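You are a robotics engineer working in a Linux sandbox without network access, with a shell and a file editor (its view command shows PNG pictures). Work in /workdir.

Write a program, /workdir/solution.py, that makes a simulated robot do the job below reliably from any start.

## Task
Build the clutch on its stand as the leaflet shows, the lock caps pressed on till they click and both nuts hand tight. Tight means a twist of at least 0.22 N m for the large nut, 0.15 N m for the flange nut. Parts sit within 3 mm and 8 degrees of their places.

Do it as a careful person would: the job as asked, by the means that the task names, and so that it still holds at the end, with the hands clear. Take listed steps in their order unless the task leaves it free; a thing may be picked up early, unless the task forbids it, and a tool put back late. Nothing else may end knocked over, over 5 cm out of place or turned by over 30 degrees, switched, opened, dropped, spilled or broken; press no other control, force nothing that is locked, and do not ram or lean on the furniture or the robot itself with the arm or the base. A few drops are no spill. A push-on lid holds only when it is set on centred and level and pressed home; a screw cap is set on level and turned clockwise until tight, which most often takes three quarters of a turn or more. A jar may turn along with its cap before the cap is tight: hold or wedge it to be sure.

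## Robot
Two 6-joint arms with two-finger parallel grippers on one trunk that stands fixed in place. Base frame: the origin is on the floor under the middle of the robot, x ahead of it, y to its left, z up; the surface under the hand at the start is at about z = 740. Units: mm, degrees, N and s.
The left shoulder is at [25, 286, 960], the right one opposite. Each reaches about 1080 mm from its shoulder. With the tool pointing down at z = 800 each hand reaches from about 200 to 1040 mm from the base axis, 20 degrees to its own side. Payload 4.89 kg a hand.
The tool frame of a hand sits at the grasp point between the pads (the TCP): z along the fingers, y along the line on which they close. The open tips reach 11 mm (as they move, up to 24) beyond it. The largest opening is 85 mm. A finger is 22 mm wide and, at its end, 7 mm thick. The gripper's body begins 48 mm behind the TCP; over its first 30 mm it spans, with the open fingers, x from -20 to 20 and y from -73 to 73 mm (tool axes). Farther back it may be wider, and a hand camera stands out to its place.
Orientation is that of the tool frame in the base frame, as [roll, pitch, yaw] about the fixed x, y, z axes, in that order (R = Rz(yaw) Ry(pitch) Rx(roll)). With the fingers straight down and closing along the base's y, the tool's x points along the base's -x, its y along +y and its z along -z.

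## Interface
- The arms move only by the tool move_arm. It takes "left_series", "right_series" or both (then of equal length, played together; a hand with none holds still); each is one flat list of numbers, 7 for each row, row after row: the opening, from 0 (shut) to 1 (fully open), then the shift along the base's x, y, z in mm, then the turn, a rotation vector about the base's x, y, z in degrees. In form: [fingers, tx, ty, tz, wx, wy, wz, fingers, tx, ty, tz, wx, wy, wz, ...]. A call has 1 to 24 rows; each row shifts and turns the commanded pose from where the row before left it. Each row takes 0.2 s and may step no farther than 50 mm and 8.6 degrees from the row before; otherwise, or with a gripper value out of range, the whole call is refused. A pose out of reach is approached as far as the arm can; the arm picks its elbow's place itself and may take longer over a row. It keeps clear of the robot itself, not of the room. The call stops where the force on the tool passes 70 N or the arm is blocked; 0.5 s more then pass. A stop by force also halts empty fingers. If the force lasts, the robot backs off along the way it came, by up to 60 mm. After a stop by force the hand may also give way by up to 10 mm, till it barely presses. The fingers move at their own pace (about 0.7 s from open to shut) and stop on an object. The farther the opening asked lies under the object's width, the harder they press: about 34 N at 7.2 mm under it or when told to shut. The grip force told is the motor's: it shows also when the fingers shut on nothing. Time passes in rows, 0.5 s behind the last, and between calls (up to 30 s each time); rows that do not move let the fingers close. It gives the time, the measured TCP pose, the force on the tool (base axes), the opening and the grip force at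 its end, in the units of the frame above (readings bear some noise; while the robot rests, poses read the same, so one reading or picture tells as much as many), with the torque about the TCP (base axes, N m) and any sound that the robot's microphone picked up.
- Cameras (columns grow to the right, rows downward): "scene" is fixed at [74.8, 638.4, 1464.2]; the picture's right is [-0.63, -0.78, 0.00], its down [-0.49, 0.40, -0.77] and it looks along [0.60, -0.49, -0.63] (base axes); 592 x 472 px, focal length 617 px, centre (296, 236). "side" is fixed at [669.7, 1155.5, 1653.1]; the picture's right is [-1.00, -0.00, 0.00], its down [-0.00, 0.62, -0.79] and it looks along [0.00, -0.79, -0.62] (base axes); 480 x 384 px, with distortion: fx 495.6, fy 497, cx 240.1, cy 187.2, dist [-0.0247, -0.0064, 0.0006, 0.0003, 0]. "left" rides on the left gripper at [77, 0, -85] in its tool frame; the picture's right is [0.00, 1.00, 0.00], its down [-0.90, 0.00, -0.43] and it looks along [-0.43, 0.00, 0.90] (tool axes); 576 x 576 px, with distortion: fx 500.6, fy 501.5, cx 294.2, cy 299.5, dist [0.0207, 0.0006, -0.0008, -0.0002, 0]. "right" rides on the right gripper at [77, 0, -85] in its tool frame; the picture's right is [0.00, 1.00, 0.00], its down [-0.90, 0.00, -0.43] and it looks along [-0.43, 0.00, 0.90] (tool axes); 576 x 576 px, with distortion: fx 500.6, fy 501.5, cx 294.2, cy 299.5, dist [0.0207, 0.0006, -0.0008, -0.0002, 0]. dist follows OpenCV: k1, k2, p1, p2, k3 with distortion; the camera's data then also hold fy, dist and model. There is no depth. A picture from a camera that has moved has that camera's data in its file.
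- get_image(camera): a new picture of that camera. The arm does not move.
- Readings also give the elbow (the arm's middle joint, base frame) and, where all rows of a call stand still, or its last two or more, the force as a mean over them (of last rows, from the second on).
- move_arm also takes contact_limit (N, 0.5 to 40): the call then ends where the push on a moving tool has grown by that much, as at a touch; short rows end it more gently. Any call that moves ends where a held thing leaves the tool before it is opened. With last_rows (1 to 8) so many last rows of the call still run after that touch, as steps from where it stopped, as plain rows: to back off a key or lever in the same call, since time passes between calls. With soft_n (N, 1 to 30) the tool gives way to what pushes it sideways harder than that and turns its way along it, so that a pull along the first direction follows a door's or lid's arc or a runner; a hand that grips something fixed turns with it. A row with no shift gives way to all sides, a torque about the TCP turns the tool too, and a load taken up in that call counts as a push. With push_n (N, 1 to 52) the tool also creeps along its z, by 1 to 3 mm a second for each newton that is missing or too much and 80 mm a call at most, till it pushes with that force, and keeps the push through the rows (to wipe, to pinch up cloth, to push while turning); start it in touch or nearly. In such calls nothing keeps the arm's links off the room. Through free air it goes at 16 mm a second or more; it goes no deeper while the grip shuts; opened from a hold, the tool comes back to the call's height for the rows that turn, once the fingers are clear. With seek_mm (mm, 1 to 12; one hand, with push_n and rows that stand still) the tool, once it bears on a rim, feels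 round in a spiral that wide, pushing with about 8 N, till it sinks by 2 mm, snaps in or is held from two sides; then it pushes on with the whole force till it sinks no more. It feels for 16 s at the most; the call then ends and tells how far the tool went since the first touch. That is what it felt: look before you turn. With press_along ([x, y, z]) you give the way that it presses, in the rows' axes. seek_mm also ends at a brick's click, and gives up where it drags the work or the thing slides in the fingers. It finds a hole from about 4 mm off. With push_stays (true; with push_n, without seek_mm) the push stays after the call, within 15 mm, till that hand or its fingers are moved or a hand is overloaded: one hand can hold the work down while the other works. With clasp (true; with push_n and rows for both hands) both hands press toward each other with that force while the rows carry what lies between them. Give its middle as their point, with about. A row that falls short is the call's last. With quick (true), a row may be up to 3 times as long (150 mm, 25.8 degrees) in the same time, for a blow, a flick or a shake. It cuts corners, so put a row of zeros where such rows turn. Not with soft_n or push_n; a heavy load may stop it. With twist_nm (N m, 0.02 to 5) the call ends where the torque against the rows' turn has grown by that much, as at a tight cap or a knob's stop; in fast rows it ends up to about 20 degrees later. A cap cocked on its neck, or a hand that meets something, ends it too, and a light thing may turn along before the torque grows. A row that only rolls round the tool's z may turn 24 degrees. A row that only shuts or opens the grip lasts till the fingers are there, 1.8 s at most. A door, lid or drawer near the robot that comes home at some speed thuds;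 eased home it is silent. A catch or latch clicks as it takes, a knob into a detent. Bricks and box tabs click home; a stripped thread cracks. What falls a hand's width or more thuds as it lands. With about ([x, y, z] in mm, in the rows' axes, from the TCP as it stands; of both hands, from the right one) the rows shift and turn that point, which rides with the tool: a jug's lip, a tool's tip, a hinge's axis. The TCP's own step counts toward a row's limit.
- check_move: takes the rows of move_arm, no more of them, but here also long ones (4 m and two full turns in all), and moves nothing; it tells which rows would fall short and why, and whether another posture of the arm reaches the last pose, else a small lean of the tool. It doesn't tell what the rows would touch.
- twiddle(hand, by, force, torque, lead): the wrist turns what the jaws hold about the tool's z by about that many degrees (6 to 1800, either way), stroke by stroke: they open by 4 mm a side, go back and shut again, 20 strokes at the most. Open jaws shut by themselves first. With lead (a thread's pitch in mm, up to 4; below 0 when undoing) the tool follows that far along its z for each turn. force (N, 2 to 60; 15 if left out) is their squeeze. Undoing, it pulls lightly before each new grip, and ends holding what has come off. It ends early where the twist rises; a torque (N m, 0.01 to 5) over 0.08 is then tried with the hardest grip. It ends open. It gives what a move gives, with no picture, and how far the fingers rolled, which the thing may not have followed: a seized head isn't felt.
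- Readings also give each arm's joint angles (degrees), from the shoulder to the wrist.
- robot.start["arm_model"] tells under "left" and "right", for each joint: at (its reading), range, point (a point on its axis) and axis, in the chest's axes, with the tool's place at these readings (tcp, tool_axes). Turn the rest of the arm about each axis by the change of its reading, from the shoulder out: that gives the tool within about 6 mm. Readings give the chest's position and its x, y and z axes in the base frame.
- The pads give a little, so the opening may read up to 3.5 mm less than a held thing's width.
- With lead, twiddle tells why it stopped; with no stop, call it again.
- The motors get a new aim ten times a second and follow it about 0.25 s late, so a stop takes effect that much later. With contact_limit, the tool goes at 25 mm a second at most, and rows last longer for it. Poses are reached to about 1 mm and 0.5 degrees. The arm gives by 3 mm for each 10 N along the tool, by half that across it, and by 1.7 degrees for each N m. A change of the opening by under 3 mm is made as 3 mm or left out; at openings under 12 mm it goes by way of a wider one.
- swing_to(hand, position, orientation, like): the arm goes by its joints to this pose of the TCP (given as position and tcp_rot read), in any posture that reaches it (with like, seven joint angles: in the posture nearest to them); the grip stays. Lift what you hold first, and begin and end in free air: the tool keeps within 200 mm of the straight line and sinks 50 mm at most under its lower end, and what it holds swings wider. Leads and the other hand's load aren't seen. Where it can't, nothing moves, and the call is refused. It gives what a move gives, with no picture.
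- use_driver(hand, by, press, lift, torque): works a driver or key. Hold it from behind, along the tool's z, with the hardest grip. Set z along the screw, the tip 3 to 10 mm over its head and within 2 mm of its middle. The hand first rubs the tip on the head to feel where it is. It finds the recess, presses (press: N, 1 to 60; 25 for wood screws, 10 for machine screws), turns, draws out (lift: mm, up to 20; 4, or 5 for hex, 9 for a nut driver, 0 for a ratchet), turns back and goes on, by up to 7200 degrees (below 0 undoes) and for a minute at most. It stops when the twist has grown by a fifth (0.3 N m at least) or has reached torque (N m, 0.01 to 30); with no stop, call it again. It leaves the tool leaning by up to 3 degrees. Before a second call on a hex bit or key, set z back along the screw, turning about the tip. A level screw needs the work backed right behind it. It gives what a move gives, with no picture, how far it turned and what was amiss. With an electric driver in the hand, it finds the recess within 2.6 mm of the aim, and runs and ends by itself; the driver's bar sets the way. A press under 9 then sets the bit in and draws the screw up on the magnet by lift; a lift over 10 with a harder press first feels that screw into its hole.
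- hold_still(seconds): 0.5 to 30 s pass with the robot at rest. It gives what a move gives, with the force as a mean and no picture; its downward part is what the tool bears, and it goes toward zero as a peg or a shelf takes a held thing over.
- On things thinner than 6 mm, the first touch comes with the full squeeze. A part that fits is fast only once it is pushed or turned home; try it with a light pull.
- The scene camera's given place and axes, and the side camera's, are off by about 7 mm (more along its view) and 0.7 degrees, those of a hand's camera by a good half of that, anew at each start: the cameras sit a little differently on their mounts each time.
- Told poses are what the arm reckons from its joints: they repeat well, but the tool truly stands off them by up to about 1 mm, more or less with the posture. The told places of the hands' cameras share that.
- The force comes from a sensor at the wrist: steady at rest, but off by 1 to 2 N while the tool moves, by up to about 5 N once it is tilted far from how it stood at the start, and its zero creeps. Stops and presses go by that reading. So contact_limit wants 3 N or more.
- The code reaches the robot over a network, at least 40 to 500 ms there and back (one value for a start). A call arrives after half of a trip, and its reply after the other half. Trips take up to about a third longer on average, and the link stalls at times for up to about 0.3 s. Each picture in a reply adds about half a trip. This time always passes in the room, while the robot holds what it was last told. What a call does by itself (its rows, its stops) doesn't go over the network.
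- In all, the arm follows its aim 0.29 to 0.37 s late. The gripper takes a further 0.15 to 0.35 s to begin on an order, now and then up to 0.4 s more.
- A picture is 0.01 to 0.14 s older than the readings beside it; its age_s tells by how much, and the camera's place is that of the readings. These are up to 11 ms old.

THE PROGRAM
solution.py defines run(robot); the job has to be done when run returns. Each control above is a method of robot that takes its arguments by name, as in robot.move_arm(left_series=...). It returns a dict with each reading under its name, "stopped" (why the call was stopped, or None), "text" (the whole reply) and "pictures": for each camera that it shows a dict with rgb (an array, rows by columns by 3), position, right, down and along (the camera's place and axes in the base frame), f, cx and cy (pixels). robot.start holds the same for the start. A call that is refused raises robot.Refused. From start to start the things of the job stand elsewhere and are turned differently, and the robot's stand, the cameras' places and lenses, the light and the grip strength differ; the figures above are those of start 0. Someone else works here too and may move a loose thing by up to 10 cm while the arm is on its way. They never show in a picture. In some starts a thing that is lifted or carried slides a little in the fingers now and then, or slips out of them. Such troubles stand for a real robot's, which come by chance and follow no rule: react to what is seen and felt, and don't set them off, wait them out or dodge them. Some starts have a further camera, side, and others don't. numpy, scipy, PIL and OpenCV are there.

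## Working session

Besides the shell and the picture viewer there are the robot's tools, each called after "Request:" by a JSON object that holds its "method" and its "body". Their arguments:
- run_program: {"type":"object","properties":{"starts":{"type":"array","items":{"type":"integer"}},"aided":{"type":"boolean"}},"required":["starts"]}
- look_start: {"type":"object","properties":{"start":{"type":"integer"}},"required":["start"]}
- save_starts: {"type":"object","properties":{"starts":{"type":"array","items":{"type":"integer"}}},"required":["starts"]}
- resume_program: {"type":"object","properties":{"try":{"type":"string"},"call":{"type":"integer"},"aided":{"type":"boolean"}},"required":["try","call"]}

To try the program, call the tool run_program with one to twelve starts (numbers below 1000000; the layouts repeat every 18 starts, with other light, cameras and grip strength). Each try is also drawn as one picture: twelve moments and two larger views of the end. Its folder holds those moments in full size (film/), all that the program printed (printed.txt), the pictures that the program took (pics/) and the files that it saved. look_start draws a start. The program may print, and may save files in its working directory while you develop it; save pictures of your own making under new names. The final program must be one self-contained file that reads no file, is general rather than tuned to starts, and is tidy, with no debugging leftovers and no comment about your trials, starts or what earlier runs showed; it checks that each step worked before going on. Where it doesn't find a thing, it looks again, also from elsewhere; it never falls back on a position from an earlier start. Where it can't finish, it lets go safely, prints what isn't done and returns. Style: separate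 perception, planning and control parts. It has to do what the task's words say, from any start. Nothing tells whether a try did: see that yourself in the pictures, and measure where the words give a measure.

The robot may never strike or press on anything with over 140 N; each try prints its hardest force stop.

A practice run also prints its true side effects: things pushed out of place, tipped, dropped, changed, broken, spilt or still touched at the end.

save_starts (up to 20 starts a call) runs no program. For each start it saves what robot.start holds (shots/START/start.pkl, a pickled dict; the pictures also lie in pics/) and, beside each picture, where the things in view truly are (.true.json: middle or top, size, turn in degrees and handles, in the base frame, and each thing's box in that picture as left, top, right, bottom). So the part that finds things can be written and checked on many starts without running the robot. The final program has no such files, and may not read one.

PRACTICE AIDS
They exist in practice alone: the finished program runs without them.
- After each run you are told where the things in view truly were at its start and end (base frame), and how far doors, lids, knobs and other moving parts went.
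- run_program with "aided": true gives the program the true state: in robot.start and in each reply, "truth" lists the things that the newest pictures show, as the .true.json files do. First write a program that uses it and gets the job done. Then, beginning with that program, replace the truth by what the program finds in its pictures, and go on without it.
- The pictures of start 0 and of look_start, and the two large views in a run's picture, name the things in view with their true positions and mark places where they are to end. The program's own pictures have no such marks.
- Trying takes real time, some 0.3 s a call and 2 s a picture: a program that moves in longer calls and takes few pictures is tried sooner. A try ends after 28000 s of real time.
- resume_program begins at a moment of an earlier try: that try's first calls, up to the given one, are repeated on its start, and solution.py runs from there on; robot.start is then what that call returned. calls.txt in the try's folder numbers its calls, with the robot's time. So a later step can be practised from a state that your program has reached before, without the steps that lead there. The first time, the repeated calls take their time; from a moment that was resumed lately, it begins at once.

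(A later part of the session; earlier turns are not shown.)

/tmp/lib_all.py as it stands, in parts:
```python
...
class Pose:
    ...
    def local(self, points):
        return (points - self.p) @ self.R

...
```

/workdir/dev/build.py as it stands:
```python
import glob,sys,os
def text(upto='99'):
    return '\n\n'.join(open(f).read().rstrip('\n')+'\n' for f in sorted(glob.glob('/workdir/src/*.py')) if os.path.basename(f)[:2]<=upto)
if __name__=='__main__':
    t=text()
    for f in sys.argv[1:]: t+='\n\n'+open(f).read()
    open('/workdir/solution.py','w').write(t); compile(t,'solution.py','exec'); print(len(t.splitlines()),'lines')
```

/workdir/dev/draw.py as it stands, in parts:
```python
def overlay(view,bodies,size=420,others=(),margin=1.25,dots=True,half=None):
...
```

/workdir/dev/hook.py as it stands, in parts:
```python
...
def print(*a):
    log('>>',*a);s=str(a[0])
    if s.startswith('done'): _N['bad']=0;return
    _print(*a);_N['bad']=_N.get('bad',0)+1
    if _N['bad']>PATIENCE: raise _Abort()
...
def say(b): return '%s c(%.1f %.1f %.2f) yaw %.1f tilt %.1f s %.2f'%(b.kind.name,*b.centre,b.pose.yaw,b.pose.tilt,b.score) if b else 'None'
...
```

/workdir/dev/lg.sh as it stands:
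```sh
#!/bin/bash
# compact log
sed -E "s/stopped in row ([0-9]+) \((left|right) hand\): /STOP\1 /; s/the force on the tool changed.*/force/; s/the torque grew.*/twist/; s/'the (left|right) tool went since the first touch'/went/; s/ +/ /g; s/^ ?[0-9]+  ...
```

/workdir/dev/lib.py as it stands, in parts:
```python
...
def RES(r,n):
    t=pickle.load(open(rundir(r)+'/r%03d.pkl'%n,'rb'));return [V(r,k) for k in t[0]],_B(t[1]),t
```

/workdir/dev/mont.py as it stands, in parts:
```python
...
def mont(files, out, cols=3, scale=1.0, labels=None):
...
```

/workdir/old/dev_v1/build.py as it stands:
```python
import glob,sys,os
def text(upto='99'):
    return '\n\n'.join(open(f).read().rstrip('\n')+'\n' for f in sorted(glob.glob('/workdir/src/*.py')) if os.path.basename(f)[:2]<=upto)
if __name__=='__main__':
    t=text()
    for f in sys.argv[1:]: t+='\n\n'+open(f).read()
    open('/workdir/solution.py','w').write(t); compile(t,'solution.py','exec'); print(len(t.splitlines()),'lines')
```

View /workdir/runs/032_start58/film.png

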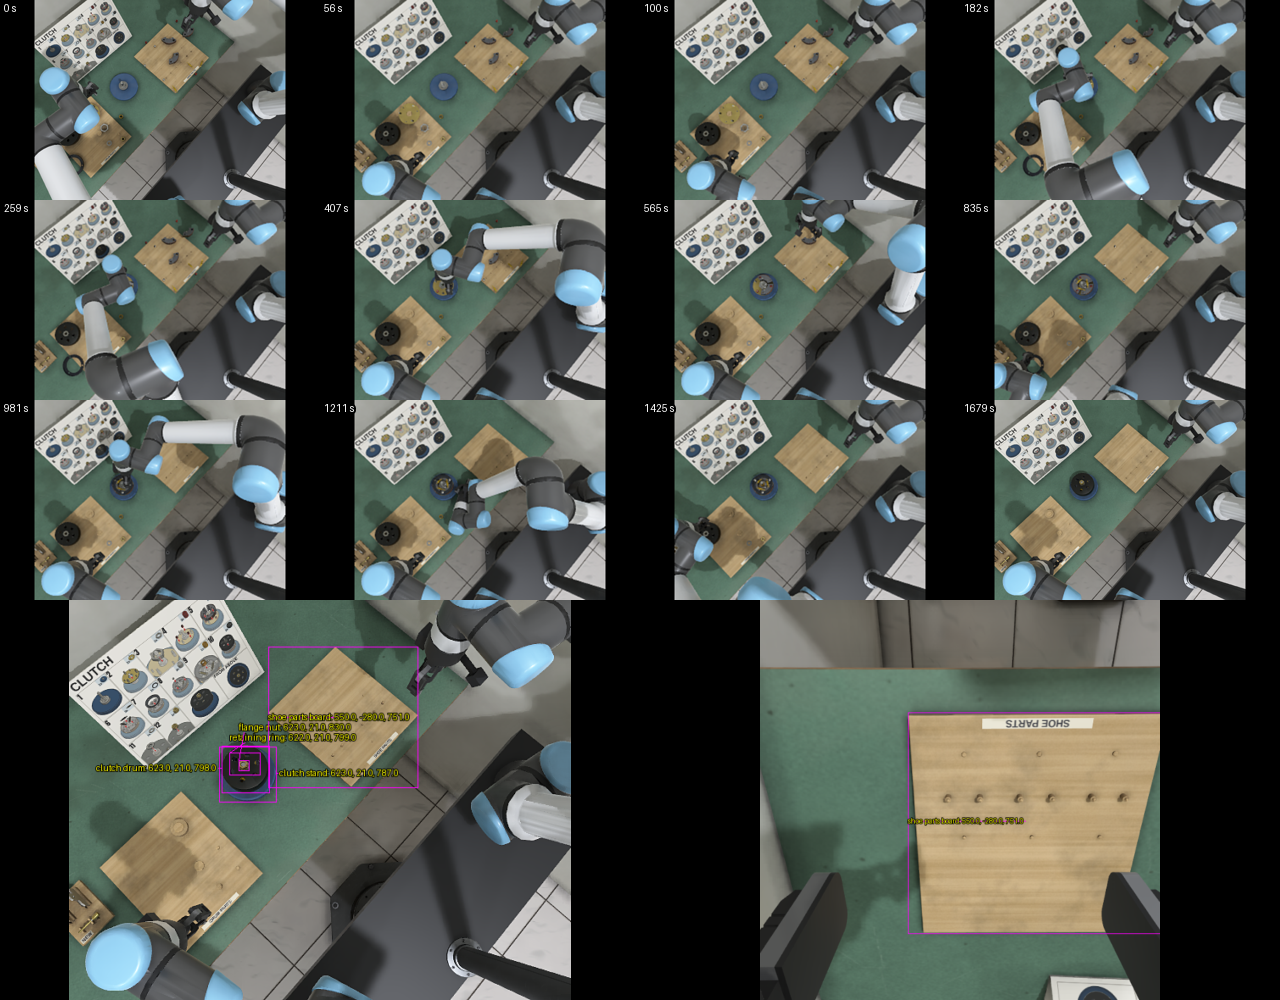

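```bash
cd /workdir; W=150 dev/lg.sh 032_start58 | awk '/STEP 9 /,/STEP 10 /' ; W=150 dev/lg.sh 032_start58 | awk '/STEP 14 /,/STEP 15 /'; echo; W=150 dev/lg.sh 032_start58 | awk '/STEP 18 /,/END/' | tail -28
```

```text
650 c305 STEP 9 spring
659 c309 rec [307, 309] spring c(440.7 -311.9 753.44) yaw -1.9 tilt 0.0 s 0.60 d [-0.26 0.08 -0.55] gap 0.4
659 c309 take spring w 46 gap 10 cost 0.6 spare 1.5 lean 0 yaw -92 held [0. 0. 18.34]
671 c314 grip 41.5 -> 46.0 [441.19 -311.81 771.26] [-0.7 -0.1 -0.5]
671 c315 hold 315 s 0.59 moved [-0.18 0.2 -0. ] [-0. -0. 0.53] w 46.0
680 c319 hold 319 s 0.33 moved [1.32 -0.11 0.07] [0. -0.66 1.29] w 45.6
680 c319 track [-0.15 -0.11] 0.04
683 c321 inserted [0.11 0.05 1.83] F [-1. -0.6 2.4]
694 c327 track [0.21 -0.05] -0.02
694 c327 rec [325, 327] spring c(649.6 19.8 802.41) yaw 77.4 tilt 7.9 s 0.69 d [1.72 0.21 3.78] gap 19.6
694 c327 >> the spring does not sit right
702 c331 rec [329, 331] spring c(649.5 19.7 802.45) yaw 77.6 tilt 8.1 s 0.69 d [-0.04 -0.12 0.04] gap 19.7
702 c331 take spring w 45 gap 4 cost 12.2 spare 0.2 lean 31 yaw 5 held [-6. 0. 19.84]
716 c336 send {} p [655.29 17.19 823.76] roll -12.5 F [-0.7 0.4 -0.1] T [-0.01 -0.07 0.04] w 39.5 STOP2 the held thing left the tool; the commanded po
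716 c336 grip 40.0 -> 39.5 [655.29 17.19 823.76] [-0.7 0.4 -0.1]
718 c337 grip 48.5 -> 49.0 [655.19 17.09 823.46] [-0.6 0.4 0. ]
718 c337 >> the fingers did not close on the spring
728 c342 track [-0.11 0.1 ] -0.12
728 c342 rec [340, 342] spring c(651.2 18.7 799.47) yaw 73.0 tilt 4.7 s 0.67 d [3.47 -0.95 0.83] gap 17.6
728 c342 >> the spring does not sit right
736 c346 rec [344, 346] spring c(651.3 18.9 799.27) yaw 73.1 tilt 4.0 s 0.65 d [0.05 0.17 -0.2 ] gap 17.4
736 c346 take spring w 46 gap 10 cost 4.8 spare 0.1 lean 10 yaw 171 held [-6. 0. 19.75]
757 c351 grip 41.1 -> 45.6 [653.59 18.59 819.06] [-0.7 0.9 0.1]
757 c352 hold 352 s 0.49 moved [-0.37 0.04 0. ] [0. -0. 0.27] w 45.6
769 c357 hold 357 s 0.52 moved [-0.23 0.18 -0. ] [-0. -0. 1.52] w 45.6
769 c357 track [0.28 0.04] 0.05
772 c359 inserted [-0.33 -0.73 0.32] F [-0.7 0.3 1.6]
784 c365 track [-0.37 -0.15] -0.01
784 c365 rec [363, 365] spring c(647.2 18.9 799.03) yaw 84.9 tilt 0.0 s 0.64 d [-0.49 -0.65 0.4 ] gap 17.6
784 c365 STEP 10 spring
1004 c473 STEP 14 lock cap
1012 c477 rec [475, 477] lock cap c(623.1 -141.9 752.77) yaw 126.6 tilt 0.0 s 0.70 d [-0.17 -0.08 -0.06] gap 0.2
1012 c477 take lock cap w 12 gap 10 cost 0.0 spare 1.0 lean 0 yaw 7 held [0. 0.01 23.8 ]
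1027 c482 grip 7.7 -> 12.2 [622.19 -142.81 777.56] [-0.8 0. -0.3]
1027 c483 hold 483 s 0.62 moved [-0.49 0.09 -0. ] [0. -0. -0.] w 12.2
1031 c485 send {} p [644.89 -47.01 871.76] roll -0.4 F [-0.8 0.3 -0.5] T [-0.02 -0.11 -0.01] w 7.6 STOP6 the held thing left the tool; the commanded p
1031 c485 >> the lock cap has slipped from the fingers
1042 c491 track [-0.04 -0.11] 0.08
1042 c491 rec [489, 491] lock cap c(662.7 33.4 806.79) yaw 83.0 tilt 0.0 s 0.25 d [-1.68 -0.08 6.36] gap 0.6
1064 c499 rec [497, 499] lock cap c(668.7 -66.7 744.34) yaw -101.6 tilt 180.0 s 0.64 d [0.74 0.07 -0.65] gap 0.4
1064 c499 >> laying the lock cap down anew
1064 c499 take lock cap w 12 gap 10 cost 2.0 spare 0.8 lean 10 yaw 78 held [-4.49 -0. 23.97]
1091 c505 grip 7.7 -> 11.8 [667.29 -74.21 767.16] [-0.9 0.2 -0.7]
1091 c506 hold 506 s 0.63 moved [-0.06 0.04 -0. ] [-0. 0. 0.1] w 11.8
1124 c516 rec [514, 516] lock cap c(541.6 -98.3 746.64) yaw -62.5 tilt 90.0 s 0.53 d [-1.05 2.77 -0. ] gap 0.7
1132 c520 rec [518, 520] lock cap c(541.1 -98.9 744.02) yaw 117.4 tilt 90.0 s 0.55 d [-0.33 0.17 -0.01] gap -1.9
1132 c520 >> laying the lock cap down anew
1132 c520 take lock cap w 12 gap 10 cost 2.1 spare 2.5 lean 0 yaw -63 held [-7.5 0. 20.01]
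1146 c525 grip 7.7 -> 11.8 [538.39 -92.71 764.06] [-0.9 0. -0.3]
1146 c526 hold 526 s 0.60 moved [0.09 0.1 -0. ] [-0. 0. 0.47] w 11.8
1177 c537 rec [535, 537] lock cap c(540.7 -97.1 744.45) yaw 161.6 tilt 180.0 s 0.67 d [-1.63 3.14 -1.83] gap 0.5
1177 c537 >> laying the lock cap down anew
1177 c537 take lock cap w 12 gap 10 cost 1.5 spare 0.9 lean 10 yaw 27 held [-4.49 0.01 23.81]
1198 c542 grip 7.7 -> 11.8 [533.69 -101.31 767.96] [-0.9 -0.3 -0.7]
1198 c543 hold 543 s 0.63 moved [-0.38 0.04 -0. ] [-0. 0. 0.05] w 11.8
1226 c554 rec [552, 554] lock cap c(542.2 -98.5 745.39) yaw 120.0 tilt 90.0 s 0.52 d [-1.48 2.3 -0.87] gap -0.5
1234 c558 rec [556, 558] lock cap c(542.5 -98.8 745.81) yaw -58.3 tilt 85.6 s 0.53 d [0.08 0.08 0.62] gap -0.4
1234 c558 >> laying the lock cap down anew
1234 c558 take lock cap w 12 gap 10 cost 2.2 spare 2.5 lean 0 yaw 122 held [-7.5 -0. 20.03]
1249 c563 grip 7.7 -> 11.8 [545.59 -106.31 766.76] [-0.6 -0.4 -0.2]
1249 c564 hold 564 s 0.63 moved [-1.18 0.16 -0. ] [0. -0. 0.15] w 11.8
1274 c574 rec [572, 574] lock cap c(542.0 -98.5 744.11) yaw 77.7 tilt 0.0 s 0.74 d [-1.55 2.66 -0.24] gap 0.2
1274 c574 take lock cap w 12 gap 10 cost 0.0 spare 1.0 lean 0 yaw 18 held [-0. 0.01 23.8 ]
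1289 c579 grip 7.7 -> 7.2 [541.69 -98.21 771.76] [-2.3 -1.3 8.3]
1291 c580 grip 22.0 -> 22.0 [541.79 -98.21 772.46] [-0.3 -0.3 -0.8]
1291 c580 >> the fingers did not close on the lock cap
1301 c585 track [0.06 0.15] -0.03
1301 c585 rec [583, 585] lock cap c(660.0 33.0 803.55) yaw -170.4 tilt 90.0 s 0.25 d [-4.39 -0.6 3.12] gap 1.5
1310 c589 rec [587, 589] lock cap c(542.1 -98.1 743.38) yaw 94.8 tilt 0.0 s 0.74 d [0.09 0.31 -0.73] gap -0.6
1310 c589 take lock cap w 12 gap 10 cost 0.1 spare 1.0 lean 0 yaw 35 held [-0.01 0.01 23.8 ]
1324 c594 grip 7.7 -> 12.2 [543.39 -97.01 767.96] [-0.9 -0.2 -0.2]
1324 c595 hold 595 s 0.60 moved [0.01 0.1 -0. ] [0. -0. 0.] w 12.2
1330 c599 hold 599 s 0.61 moved [0. 0.08 0. ] [-0. -0. 0.] w 12.2
1330 c599 track [-0.13 -0.19] -0.06
1334 c602 inserted [-0.11 0.15 3.71] F [-0.1 -0.1 0. ]
1344 c608 track [0.09 0.17] 0.01
1344 c608 rec [606, 608] lock cap c(664.8 33.7 801.04) yaw 58.0 tilt 0.0 s 0.66 d [0.38 0.12 0.61] gap -5.1
1356 c612 send {'push_n': 16} p [663.79 33.59 828.76] roll 79.4 F [-4.3 -2.5 16.4] T [-0.06 0.05 0. ] w 0.0 {'heard': 'snap'}
1366 c617 track [0.23 -0.14] 0.08
1366 c617 rec [615, 617] lock cap c(664.7 33.6 800.00) yaw 167.9 tilt 0.0 s 0.75 d [0.13 0.07 -0.43] gap -6.2
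1366 c617 STEP 15 spacer

1610 c731 send {'push_n': 5, 'twist_nm': 0.144} p [622.78 21.48 852.29] roll -155.4 F [-0.5 1.5 6.7] T [0.04 0.08 0.04] w 18.6 
1627 c737 send {'push_n': 5, 'twist_nm': 0.144} p [622.58 20.88 851.59] roll -128.6 F [1.2 0.2 0. ] T [0.04 0.1 -0.12] w 18.6 STOP12 twist
1635 c742 send {} p [622.98 22.08 852.09] roll 110.5 F [0.9 0.3 -0.5] T [-0.04 0.07 0.08] w 18.6 
1636 c743 send {} p [622.98 22.08 852.09] roll 109.5 F [0.8 0.2 -0.6] T [-0.04 0.06 0.07] w 18.6 
1638 c744 send {} p [622.98 22.08 852.09] roll 108.7 F [0.7 0.5 -0.3] T [-0.1 0.07 0.08] w 19.4 
1639 c745 send {} p [622.98 22.08 852.09] roll 107.8 F [0.6 0.3 -0.5] T [-0.06 0.06 0.09] w 19.4 
1640 c746 send {} p [622.98 22.08 852.09] roll 106.8 F [0.2 0.2 -0.1] T [-0.06 0.01 0.1 ] w 19.4 
1642 c747 send {} p [623.08 22.08 852.09] roll 105.9 F [0.7 0.8 -0.2] T [-0.15 0.11 0.11] w 19.4 
1643 c748 send {} p [623.08 22.08 852.09] roll 104.8 F [0.5 0.3 -0.4] T [-0.07 0.06 0.15] w 19.4 
1644 c749 send {} p [623.08 22.08 852.09] roll 103.8 F [0.1 0.3 -0.6] T [-0.05 0.04 0.15] w 19.4 
1646 c750 send {} p [623.08 22.08 852.09] roll 102.8 F [-0.3 0.3 0.1] T [-0.04 -0.02 0.14] w 19.4 
1647 c751 send {} p [623.18 22.08 852.09] roll 101.5 F [0.4 0.8 -0.5] T [-0.1 0.05 0.14] w 19.4 
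1648 c752 send {} p [623.18 22.08 852.09] roll 100.7 F [1. 0.4 -0.4] T [-0.11 0.05 0.14] w 19.4 
1650 c753 send {} p [623.18 22.08 852.09] roll 99.9 F [0.6 0.6 -0.4] T [-0.09 0.05 0.14] w 19.4 
1651 c754 send {} p [623.18 22.08 852.09] roll 98.5 F [-0.9 1.3 0.4] T [-0.09 0.05 0.16] w 19.4 
1652 c755 send {} p [623.18 22.08 852.09] roll 97.8 F [0.4 0.1 -0.7] T [-0.05 0. 0.15] w 19.4 
1654 c756 send {} p [623.18 22.08 852.09] roll 96.8 F [-0.3 0.7 -0.2] T [-0.08 0. 0.2 ] w 19.4 
1655 c757 send {} p [623.28 22.08 851.99] roll 95.9 F [-0.5 0.6 -0.3] T [-0.04 0.06 0.2 ] w 19.4 
1656 c758 send {} p [623.28 22.08 851.99] roll 94.9 F [2.2 -1.8 -0.9] T [-0.08 -0.02 0.21] w 19.4 
1658 c759 send {} p [623.28 22.08 851.99] roll 93.7 F [1.1 0.3 -0.7] T [-0.1 0.04 0.26] w 19.8 
1659 c760 send {} p [623.28 22.18 851.99] roll 93.0 F [1.1 -0.2 -0.9] T [0. 0.07 0.2 ] w 19.8 
1660 c761 send {} p [623.38 22.18 851.99] roll 91.9 F [0.7 0.3 -0.8] T [-0.11 0.03 0.27] w 19.8 
1662 c762 send {} p [623.38 22.18 851.99] roll 91.0 F [0.7 0.3 -0.7] T [-0.12 0.04 0.27] w 19.8 
1662 c762 >> tight at 0.24 N m
1673 c768 track [-0.2 -0.07] -0.33
1673 c768 rec [766, 768] flange nut c(622.7 21.3 830.22) yaw 9.9 tilt 0.0 s 0.82 d [0.14 -0.06 -0.22] gap -9.7
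1679 c769 >> the clutch is built
1679 c769 END 11:11:41
```

```bash
cd /workdir; W=150 dev/lg.sh 032_start59 | awk '/STEP 12 /,/STEP 15 /' ; cat dev/lib.py
```

```text
841 c389 STEP 12 lock cap
855 c394 rec [392, 394] lock cap c(542.0 -302.9 752.56) yaw 179.9 tilt 0.0 s 0.75 d [-0.19 0.05 -0.12] gap 0.0
855 c394 take lock cap w 12 gap 10 cost 0.0 spare 1.0 lean 0 yaw -0 held [0.01 0. 23.8 ]
871 c399 grip 7.7 -> 12.2 [542.42 -302.44 776.21] [0. 0. 0.4]
871 c400 hold 400 s 0.67 moved [-0.08 0.01 0. ] [0. -0. 0.] w 12.2
879 c404 hold 404 s 0.68 moved [-0.01 0.02 0. ] [-0. -0. -0.] w 12.2
879 c404 track [0.13 -0.28] 0.31
883 c407 inserted [-0.22 0.11 4.13] F [0.2 0. 2.6]
894 c413 track [-0.09 0.19] -0.05
894 c413 rec [411, 413] lock cap c(574.8 4.2 801.24) yaw -163.2 tilt 0.0 s 0.79 d [0.19 -0.21 0.81] gap -5.2
904 c416 send {'push_n': 16} p [576.12 3.06 828.81] roll 13.3 F [-3.4 -2.4 16.4] T [-0.01 0.09 0. ] w 0.0 {'heard': 'snap'}
912 c421 track [-0.32 0.07] -0.05
912 c421 rec [419, 421] lock cap c(574.5 4.4 800.50) yaw -151.3 tilt 0.0 s 0.80 d [0.11 -0.06 0.06] gap -6.0
912 c421 STEP 13 lock cap
922 c425 rec [423, 425] lock cap c(515.0 -435.8 752.82) yaw 151.7 tilt 0.0 s 0.78 d [0.03 -0.14 0.19] gap 0.3
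922 c425 take lock cap w 12 gap 10 cost 0.0 spare 1.0 lean 0 yaw -13 held [0.01 0. 23.8 ]
934 c430 grip 7.7 -> 11.8 [514.92 -434.84 777.11] [-0.1 -0.4 0.5]
934 c431 hold 431 s 0.71 moved [-0.08 0.05 0. ] [-0. -0. -0.] w 11.8
943 c435 hold 435 s 0.66 moved [-0.03 0.02 0. ] [-0. -0. -0.] w 11.8
943 c435 track [0.29 -0.26] 0.05
947 c438 inserted [0.13 -0.13 3.95] F [0.4 -0.2 0.8]
957 c444 track [-0.27 0.21] 0.02
957 c444 rec [442, 444] lock cap c(589.2 -69.3 801.30) yaw -5.2 tilt 0.0 s 0.76 d [0.38 0.21 0.87] gap -5.1
966 c447 send {'push_n': 16} p [589.72 -68.24 828.81] roll -39.9 F [-4.1 -2.6 16.1] T [-0.04 0.15 0.02] w 0.0 {'heard': 'snap'}
975 c452 track [0.15 0.03] -0.00
975 c452 rec [450, 452] lock cap c(589.2 -69.5 799.99) yaw 139.9 tilt 0.0 s 0.78 d [0.24 -0.03 -0.44] gap -6.5
975 c452 STEP 14 lock cap
984 c456 rec [454, 456] lock cap c(569.4 -174.8 744.43) yaw 140.2 tilt 180.0 s 0.69 d [0.06 0.12 0.29] gap 0.5
984 c456 >> laying the lock cap down anew
984 c456 take lock cap w 12 gap 10 cost 2.1 spare 0.9 lean 10 yaw -70 held [-4.51 0. 23.86]
1006 c461 grip 7.7 -> 12.2 [566.52 -166.94 767.11] [0.6 0.3 1.1]
1006 c462 hold 462 s 0.69 moved [0.21 0.02 0. ] [-0. 0. 0.] w 12.2
1046 c473 rec [471, 473] lock cap c(542.0 -148.8 743.76) yaw -46.6 tilt 90.0 s 0.58 d [-0.82 1.92 -2.34] gap -2.2
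1046 c473 >> laying the lock cap down anew
1046 c473 take lock cap w 12 gap 10 cost 2.3 spare 2.5 lean 0 yaw 133 held [-7.5 0. 20.01]
1065 c476 >> the lock cap is not where it was
1077 c481 track [0.06 -0.3 ] -0.02
1077 c481 rec [479, 481] lock cap c(642.3 -19.1 803.57) yaw 135.4 tilt 25.7 s 0.28 d [-3.5 1.21 3.14] gap 4.4
1086 c485 rec [483, 485] lock cap c(542.6 -149.5 743.67) yaw -48.5 tilt 81.4 s 0.59 d [0.61 -0.67 -0.08] gap -2.8
1086 c485 >> laying the lock cap down anew
1086 c485 take lock cap w 12 gap 10 cost 2.3 spare 2.5 lean 0 yaw 132 held [-7.5 0. 20.09]
1101 c487 >> the lock cap is not where it was
1112 c492 track [-0.14 0.23] 0.01
1112 c492 rec [490, 492] lock cap c(642.1 -20.0 805.47) yaw 157.5 tilt 7.1 s 0.30 d [-3.61 0.09 5.03] gap 7.8
1121 c496 rec [494, 496] lock cap c(542.2 -149.4 744.07) yaw -47.8 tilt 80.2 s 0.62 d [-0.34 0.06 0.39] gap -2.5
1121 c496 >> laying the lock cap down anew
1121 c496 take lock cap w 12 gap 10 cost 2.3 spare 2.5 lean 0 yaw 132 held [-7.5 0. 20.12]
1140 c501 grip 7.7 -> 11.8 [547.52 -153.44 764.41] [1.1 0.4 -0.1]
1140 c502 hold 502 s 0.61 moved [-1.65 0.02 -0. ] [-0. 0. -0.07] w 11.8
1170 c512 rec [510, 512] lock cap c(540.1 -148.8 744.13) yaw 138.3 tilt 0.0 s 0.84 d [-2.54 2.39 -0.53] gap 0.2
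1170 c512 take lock cap w 12 gap 10 cost 0.0 spare 1.0 lean 0 yaw 18 held [0. 0.01 23.8 ]
1185 c517 grip 7.7 -> 11.8 [539.32 -149.04 768.11] [0.8 0. 0.4]
1185 c518 hold 518 s 0.70 moved [-0.27 0.02 0. ] [0. -0. -0.] w 11.8
1192 c522 hold 522 s 0.66 moved [0. -0.01 0. ] [-0. -0. 0.] w 11.8
1192 c522 track [0.29 -0.03] -0.01
1197 c525 inserted [0.22 -0.01 3.84] F [0.5 0. 0.8]
1207 c531 track [-0.04 0. ] -0.03
1207 c531 rec [529, 531] lock cap c(646.3 -20.1 800.98) yaw -170.1 tilt 0.0 s 0.81 d [0.4 0.08 0.55] gap -5.5
1219 c535 send {'push_n': 16} p [643.72 -20.14 828.71] roll 77.5 F [-2.9 -2.3 15.6] T [-0.04 0.16 0.01] w 0.0 {'heard': 'snap'}
1229 c540 track [-0.06 0.05] 0.06
1229 c540 rec [538, 540] lock cap c(645.8 -20.1 800.60) yaw -161.6 tilt 0.0 s 0.80 d [-0.01 -0.07 0.16] gap -5.8
1229 c540 STEP 15 spacer
import sys,pickle,time,glob,os
sys.path.insert(0,'/workdir/dev')
import build
_t=build.text(); open('/tmp/lib_all.py','w').write(_t); exec(compile(_t,'/tmp/lib_all.py','exec'))
from mont import mont
from truth import things
np.set_printoptions(precision=2,suppress=True,linewidth=200)
exec(open('/workdir/dev/draw.py').read())
def old_view(e,mount=Pose()):
    p=e['pic'];r=e['read'];s=e['side']
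    C=Rotation.from_matrix(np.stack([p['right'],p['down'],p['along']],1)).as_matrix()
    tool=Pose(r[s+'_position'],Rotation.from_euler('xyz',r[s+'_tcp_rot'],degrees=True).as_matrix())
    v=View(p,Pose(p['position'],C),mount,finger_bodies(tool,r[s+'_grip_width']));v.tool=tool;v.e=e
    return v
KIND={'clutch stand':STAND,'drive plate':PLATE,'clutch drum':DRUM,'retaining ring':RING,'brass spacer':SPACER,'thick washer':WASHER,'clutch shoe':SHOE,'rubber damper':DAMPER,'clutch spring':SPRING,'large nut':LARGE_NUT,'flange nut':FLANGE_NUT,'lock cap':CAP}
BYNAME={k.name:k for k in (*PARTS,*BOARDS,STAND,FINGER)};BYNAME.update(plate=PLATE,ring=RING,cap=CAP)
_P0=pickle.load(open('/workdir/shots/0/start.pkl','rb'))['pictures']['left']
def kept(f):
    d=pickle.load(open(f,'rb'));v=View({**_P0,'rgb':d['rgb']},Pose(*d['pose']),Pose(),[Body(FINGER,Pose(*x)) for x in d['fingers']])
    B=lambda L:[Body(BYNAME[k],Pose(p,R)) for k,p,R in L]
    return v,B(d['bodies']),B(d['others'])
import json
from PIL import Image
def pic_view(f,mount=Pose(),width=None,rig=None):
    p=json.load(open(f[:-4]+'.json'));p['rgb']=np.array(Image.open(f).convert('RGB'));t=told_pose(p)
    return View(p,t,mount,finger_bodies(t@rig.inverse(),width) if rig else ())
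def _B(t): return Body(BYNAME[t[0]],Pose(t[1],t[2]),t[3])
def rundir(r): return glob.glob('/workdir/runs/%03d_*'%r)[0] if isinstance(r,int) else '/workdir/runs/%03d_start%d'%r
def mkscene(L):
    sc=Scene(_B(L[0][0]));sc.built,sc.boards,sc.loose=[[_B(t) for t in l] for l in L];return sc
def reach_of(r,side):
    s=int(rundir(r).split('start')[1]);f='/workdir/shots/%d/start.pkl'
    st=pickle.load(open(f%s if os.path.exists(f%s) else f%(s%18),'rb'))
    return Reach(st['arm_model'][side],Pose(st['chest position'],np.array(st['chest axes']).T))
def state(r,k):
    S=pickle.load(open(rundir(r)+'/s%02d.pkl'%k,'rb'));return mkscene(S['scene']),S
def V(r,n):
    d=pickle.load(open(rundir(r)+'/v%03d.pkl'%n,'rb'));tool=Pose(*d['tool'])
    v=View({**_P0,'rgb':cv2.imdecode(d['jpg'],1)},Pose(*d['pose']),Pose(),finger_bodies(tool,d['width']),d['mat'])
    v.focal,v.middle,v.distortion=d['lens'];v.tool=tool;v.d=d;v.n=n;v.scene=d['scene'] and mkscene(d['scene'])
    v.load=d['held'] and _B(d['held']).at(tool@_B(d['held']).pose)
    return v
def RES(r,n):
    t=pickle.load(open(rundir(r)+'/r%03d.pkl'%n,'rb'));return [V(r,k) for k in t[0]],_B(t[1]),t
```

```bash
cd /workdir; cat dev/draw.py
```

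```text
def overlay(view,bodies,size=420,others=(),margin=1.25,dots=True,half=None):
    b=bodies[0]; c=view.project(b.centre); h=half or max(12,b.shape.radius*view.scale(b.centre)*margin); k=size/(2*h)
    M=np.array([[k,0,size/2-k*c[0]],[0,k,size/2-k*c[1]]])
    im=cv2.warpAffine(view.rgb[:,:,::-1],M,(size,size),flags=cv2.INTER_CUBIC)
    if dots:
      for b in bodies:
        o=Outline(view,b,[x for x in others if x is not b])
        if len(o.points)==0: continue
        px,_=o.drawn(b.pose);_,off,cl=o.match(b.pose,2.0)
        for q,d,c_ in zip(px@M[:,:2].T+M[:,2],off,cl):
            cv2.circle(im,(int(q[0]*8),int(q[1]*8)),8,(0,255,0) if abs(d)<1 and c_>.4 else (255,0,255),-1,cv2.LINE_AA,3)
    return im
def whole(view,bodies):
    im=view.rgb[:,:,::-1].copy()
    for b in bodies:
        o=Outline(view,b)
        if len(o.points)==0: continue
        for q in o.drawn(b.pose)[0]: im[int(round(q[1])),int(round(q[0]))]=(255,0,255)
        c=view.project(b.centre);cv2.putText(im,'%s %.2f'%(b.kind.name,b.score),(int(c[0])+8,int(c[1])-8),0,.4,(255,255,255))
    return im
def say(b): return '%s c(%.2f %.2f %.2f) yaw %.1f tilt %.1f s %.2f'%(b.kind.name,*b.centre,b.pose.yaw,b.pose.tilt,b.score)
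def edge_report(b,views,reach=2.5,others=()):
    rows=[]
    for v in views:
        o=Outline(v,b,others)
        if len(o.points)<3: continue
        n,w=o.planes(b.pose,reach);m=dot(n,b.pose@o.points-v.pose.p);nl=n@b.pose.R
        out=np.cross(o.tangents,Z);vert=abs(o.tangents[:,2])>.9;out[vert]=unit(flat(o.points[vert]))
        rows.append(np.c_[np.round(dot(o.points,out),1),np.where(vert,-1,np.round(o.points[:,2],1)),dot(nl,out),nl[:,2],m,w/o.weights])
    A=np.vstack(rows)
    for k in np.unique(A[:,:2],axis=0):
        a=A[(A[:,:2]==k).all(1)]
        if len(a)<25: continue
        x=least_squares(lambda x:np.r_[(a[:,2:4]@x+a[:,4])*np.sqrt(a[:,5]),x*.1],[0,0],loss='cauchy',f_scale=.5)
        print('   r %.1f z %.1f -> r %.2f z %.2f  n %d clar %.2f med %.2f'%(*k,*(k+x.x),len(a),a[:,5].mean(),np.median(abs(a[:,2:4]@x.x+a[:,4]))))
```

```bash
cd /workdir; cat > /tmp/a.py <<'E'
from lib import *
ims=[]
for R,n in (((32,59),471),((32,59),483),((32,58),518),((32,58),556)):
    vs,b,t=RES(R,n)
    print(say(b), [ (v.pose.local(b.centre)[2].round(), v.pose.axis) for v in vs])
    for v in vs:
        ims+= [np.uint8(255*(overlay(v,[b],300,dots=False,margin=1.5)/255.)**0.6),overlay(v,[b],300,margin=1.5)]
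mont(ims,4)
E
cat dev/mont.py; dev/py /tmp/a.py
```

```text
import sys, cv2, numpy as np
def mont(files, out, cols=3, scale=1.0, labels=None):
    ims=[cv2.imread(f) if isinstance(f,str) else f for f in files]
    ims=[cv2.resize(i,None,fx=scale,fy=scale,interpolation=cv2.INTER_AREA if scale<1 else cv2.INTER_CUBIC) for i in ims]
    h=max(i.shape[0] for i in ims); w=max(i.shape[1] for i in ims)
    rows=(len(ims)+cols-1)//cols
    M=np.zeros((rows*h,cols*w,3),np.uint8)
    for k,i in enumerate(ims):
        r,c=divmod(k,cols); M[r*h:r*h+i.shape[0],c*w:c*w+i.shape[1]]=i
        lab=labels[k] if labels else (files[k][-28:] if isinstance(files[k],str) else str(k))
        cv2.putText(M,lab,(c*w+3,r*h+12),0,0.4,(0,0,0),3);cv2.putText(M,lab,(c*w+3,r*h+12),0,0.4,(0,255,255),1)
    cv2.imwrite(out,M)
if __name__=='__main__':
    mont(sys.argv[4:],sys.argv[1],int(sys.argv[2]),float(sys.argv[3]))
lock cap c(541.96 -148.80 743.76) yaw -46.6 tilt 90.0 s 0.58 [(np.float64(237.0), array([ 0.41,  0.11, -0.9 ])), (np.float64(237.0), array([ 0.04, -0.42, -0.9 ]))]
lock cap c(542.57 -149.47 743.67) yaw -48.5 tilt 81.4 s 0.59 [(np.float64(238.0), array([ 0.04, -0.43, -0.9 ])), (np.float64(238.0), array([ 0.41,  0.11, -0.91]))]
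lock cap c(541.07 -98.88 744.02) yaw 117.4 tilt 90.0 s 0.55 [(np.float64(228.0), array([ 0.07, -0.42, -0.9 ])), (np.float64(229.0), array([ 0.4 ,  0.15, -0.91]))]
lock cap c(542.47 -98.78 745.81) yaw -58.3 tilt 85.6 s 0.53 [(np.float64(226.0), array([ 0.07, -0.42, -0.9 ])), (np.float64(226.0), array([ 0.4 ,  0.15, -0.9 ]))]Traceback (most recent call last):
  File "/tmp/a.py", line 8, in <module>
    mont(ims,4)
    ~~~~^^^^^^^
  File "/workdir/dev/mont.py", line 12, in mont
    cv2.imwrite(out,M)
    ~~~~~~~~~~~^^^^^^^
cv2.error: OpenCV(4.12.0) :-1: error: (-5:Bad argument) in function 'imwrite'
> Overload resolution failed:
>  - Expected 'filename' to be a str or path-like object
>  - Expected 'filename' to be a str or path-like object
```

```bash
cd /workdir; sed -i "s#mont(ims,4)#mont(ims,'/workdir/view/a.png',4)#" /tmp/a.py; dev/py /tmp/a.py >/dev/null
```

```text
(no output)
```

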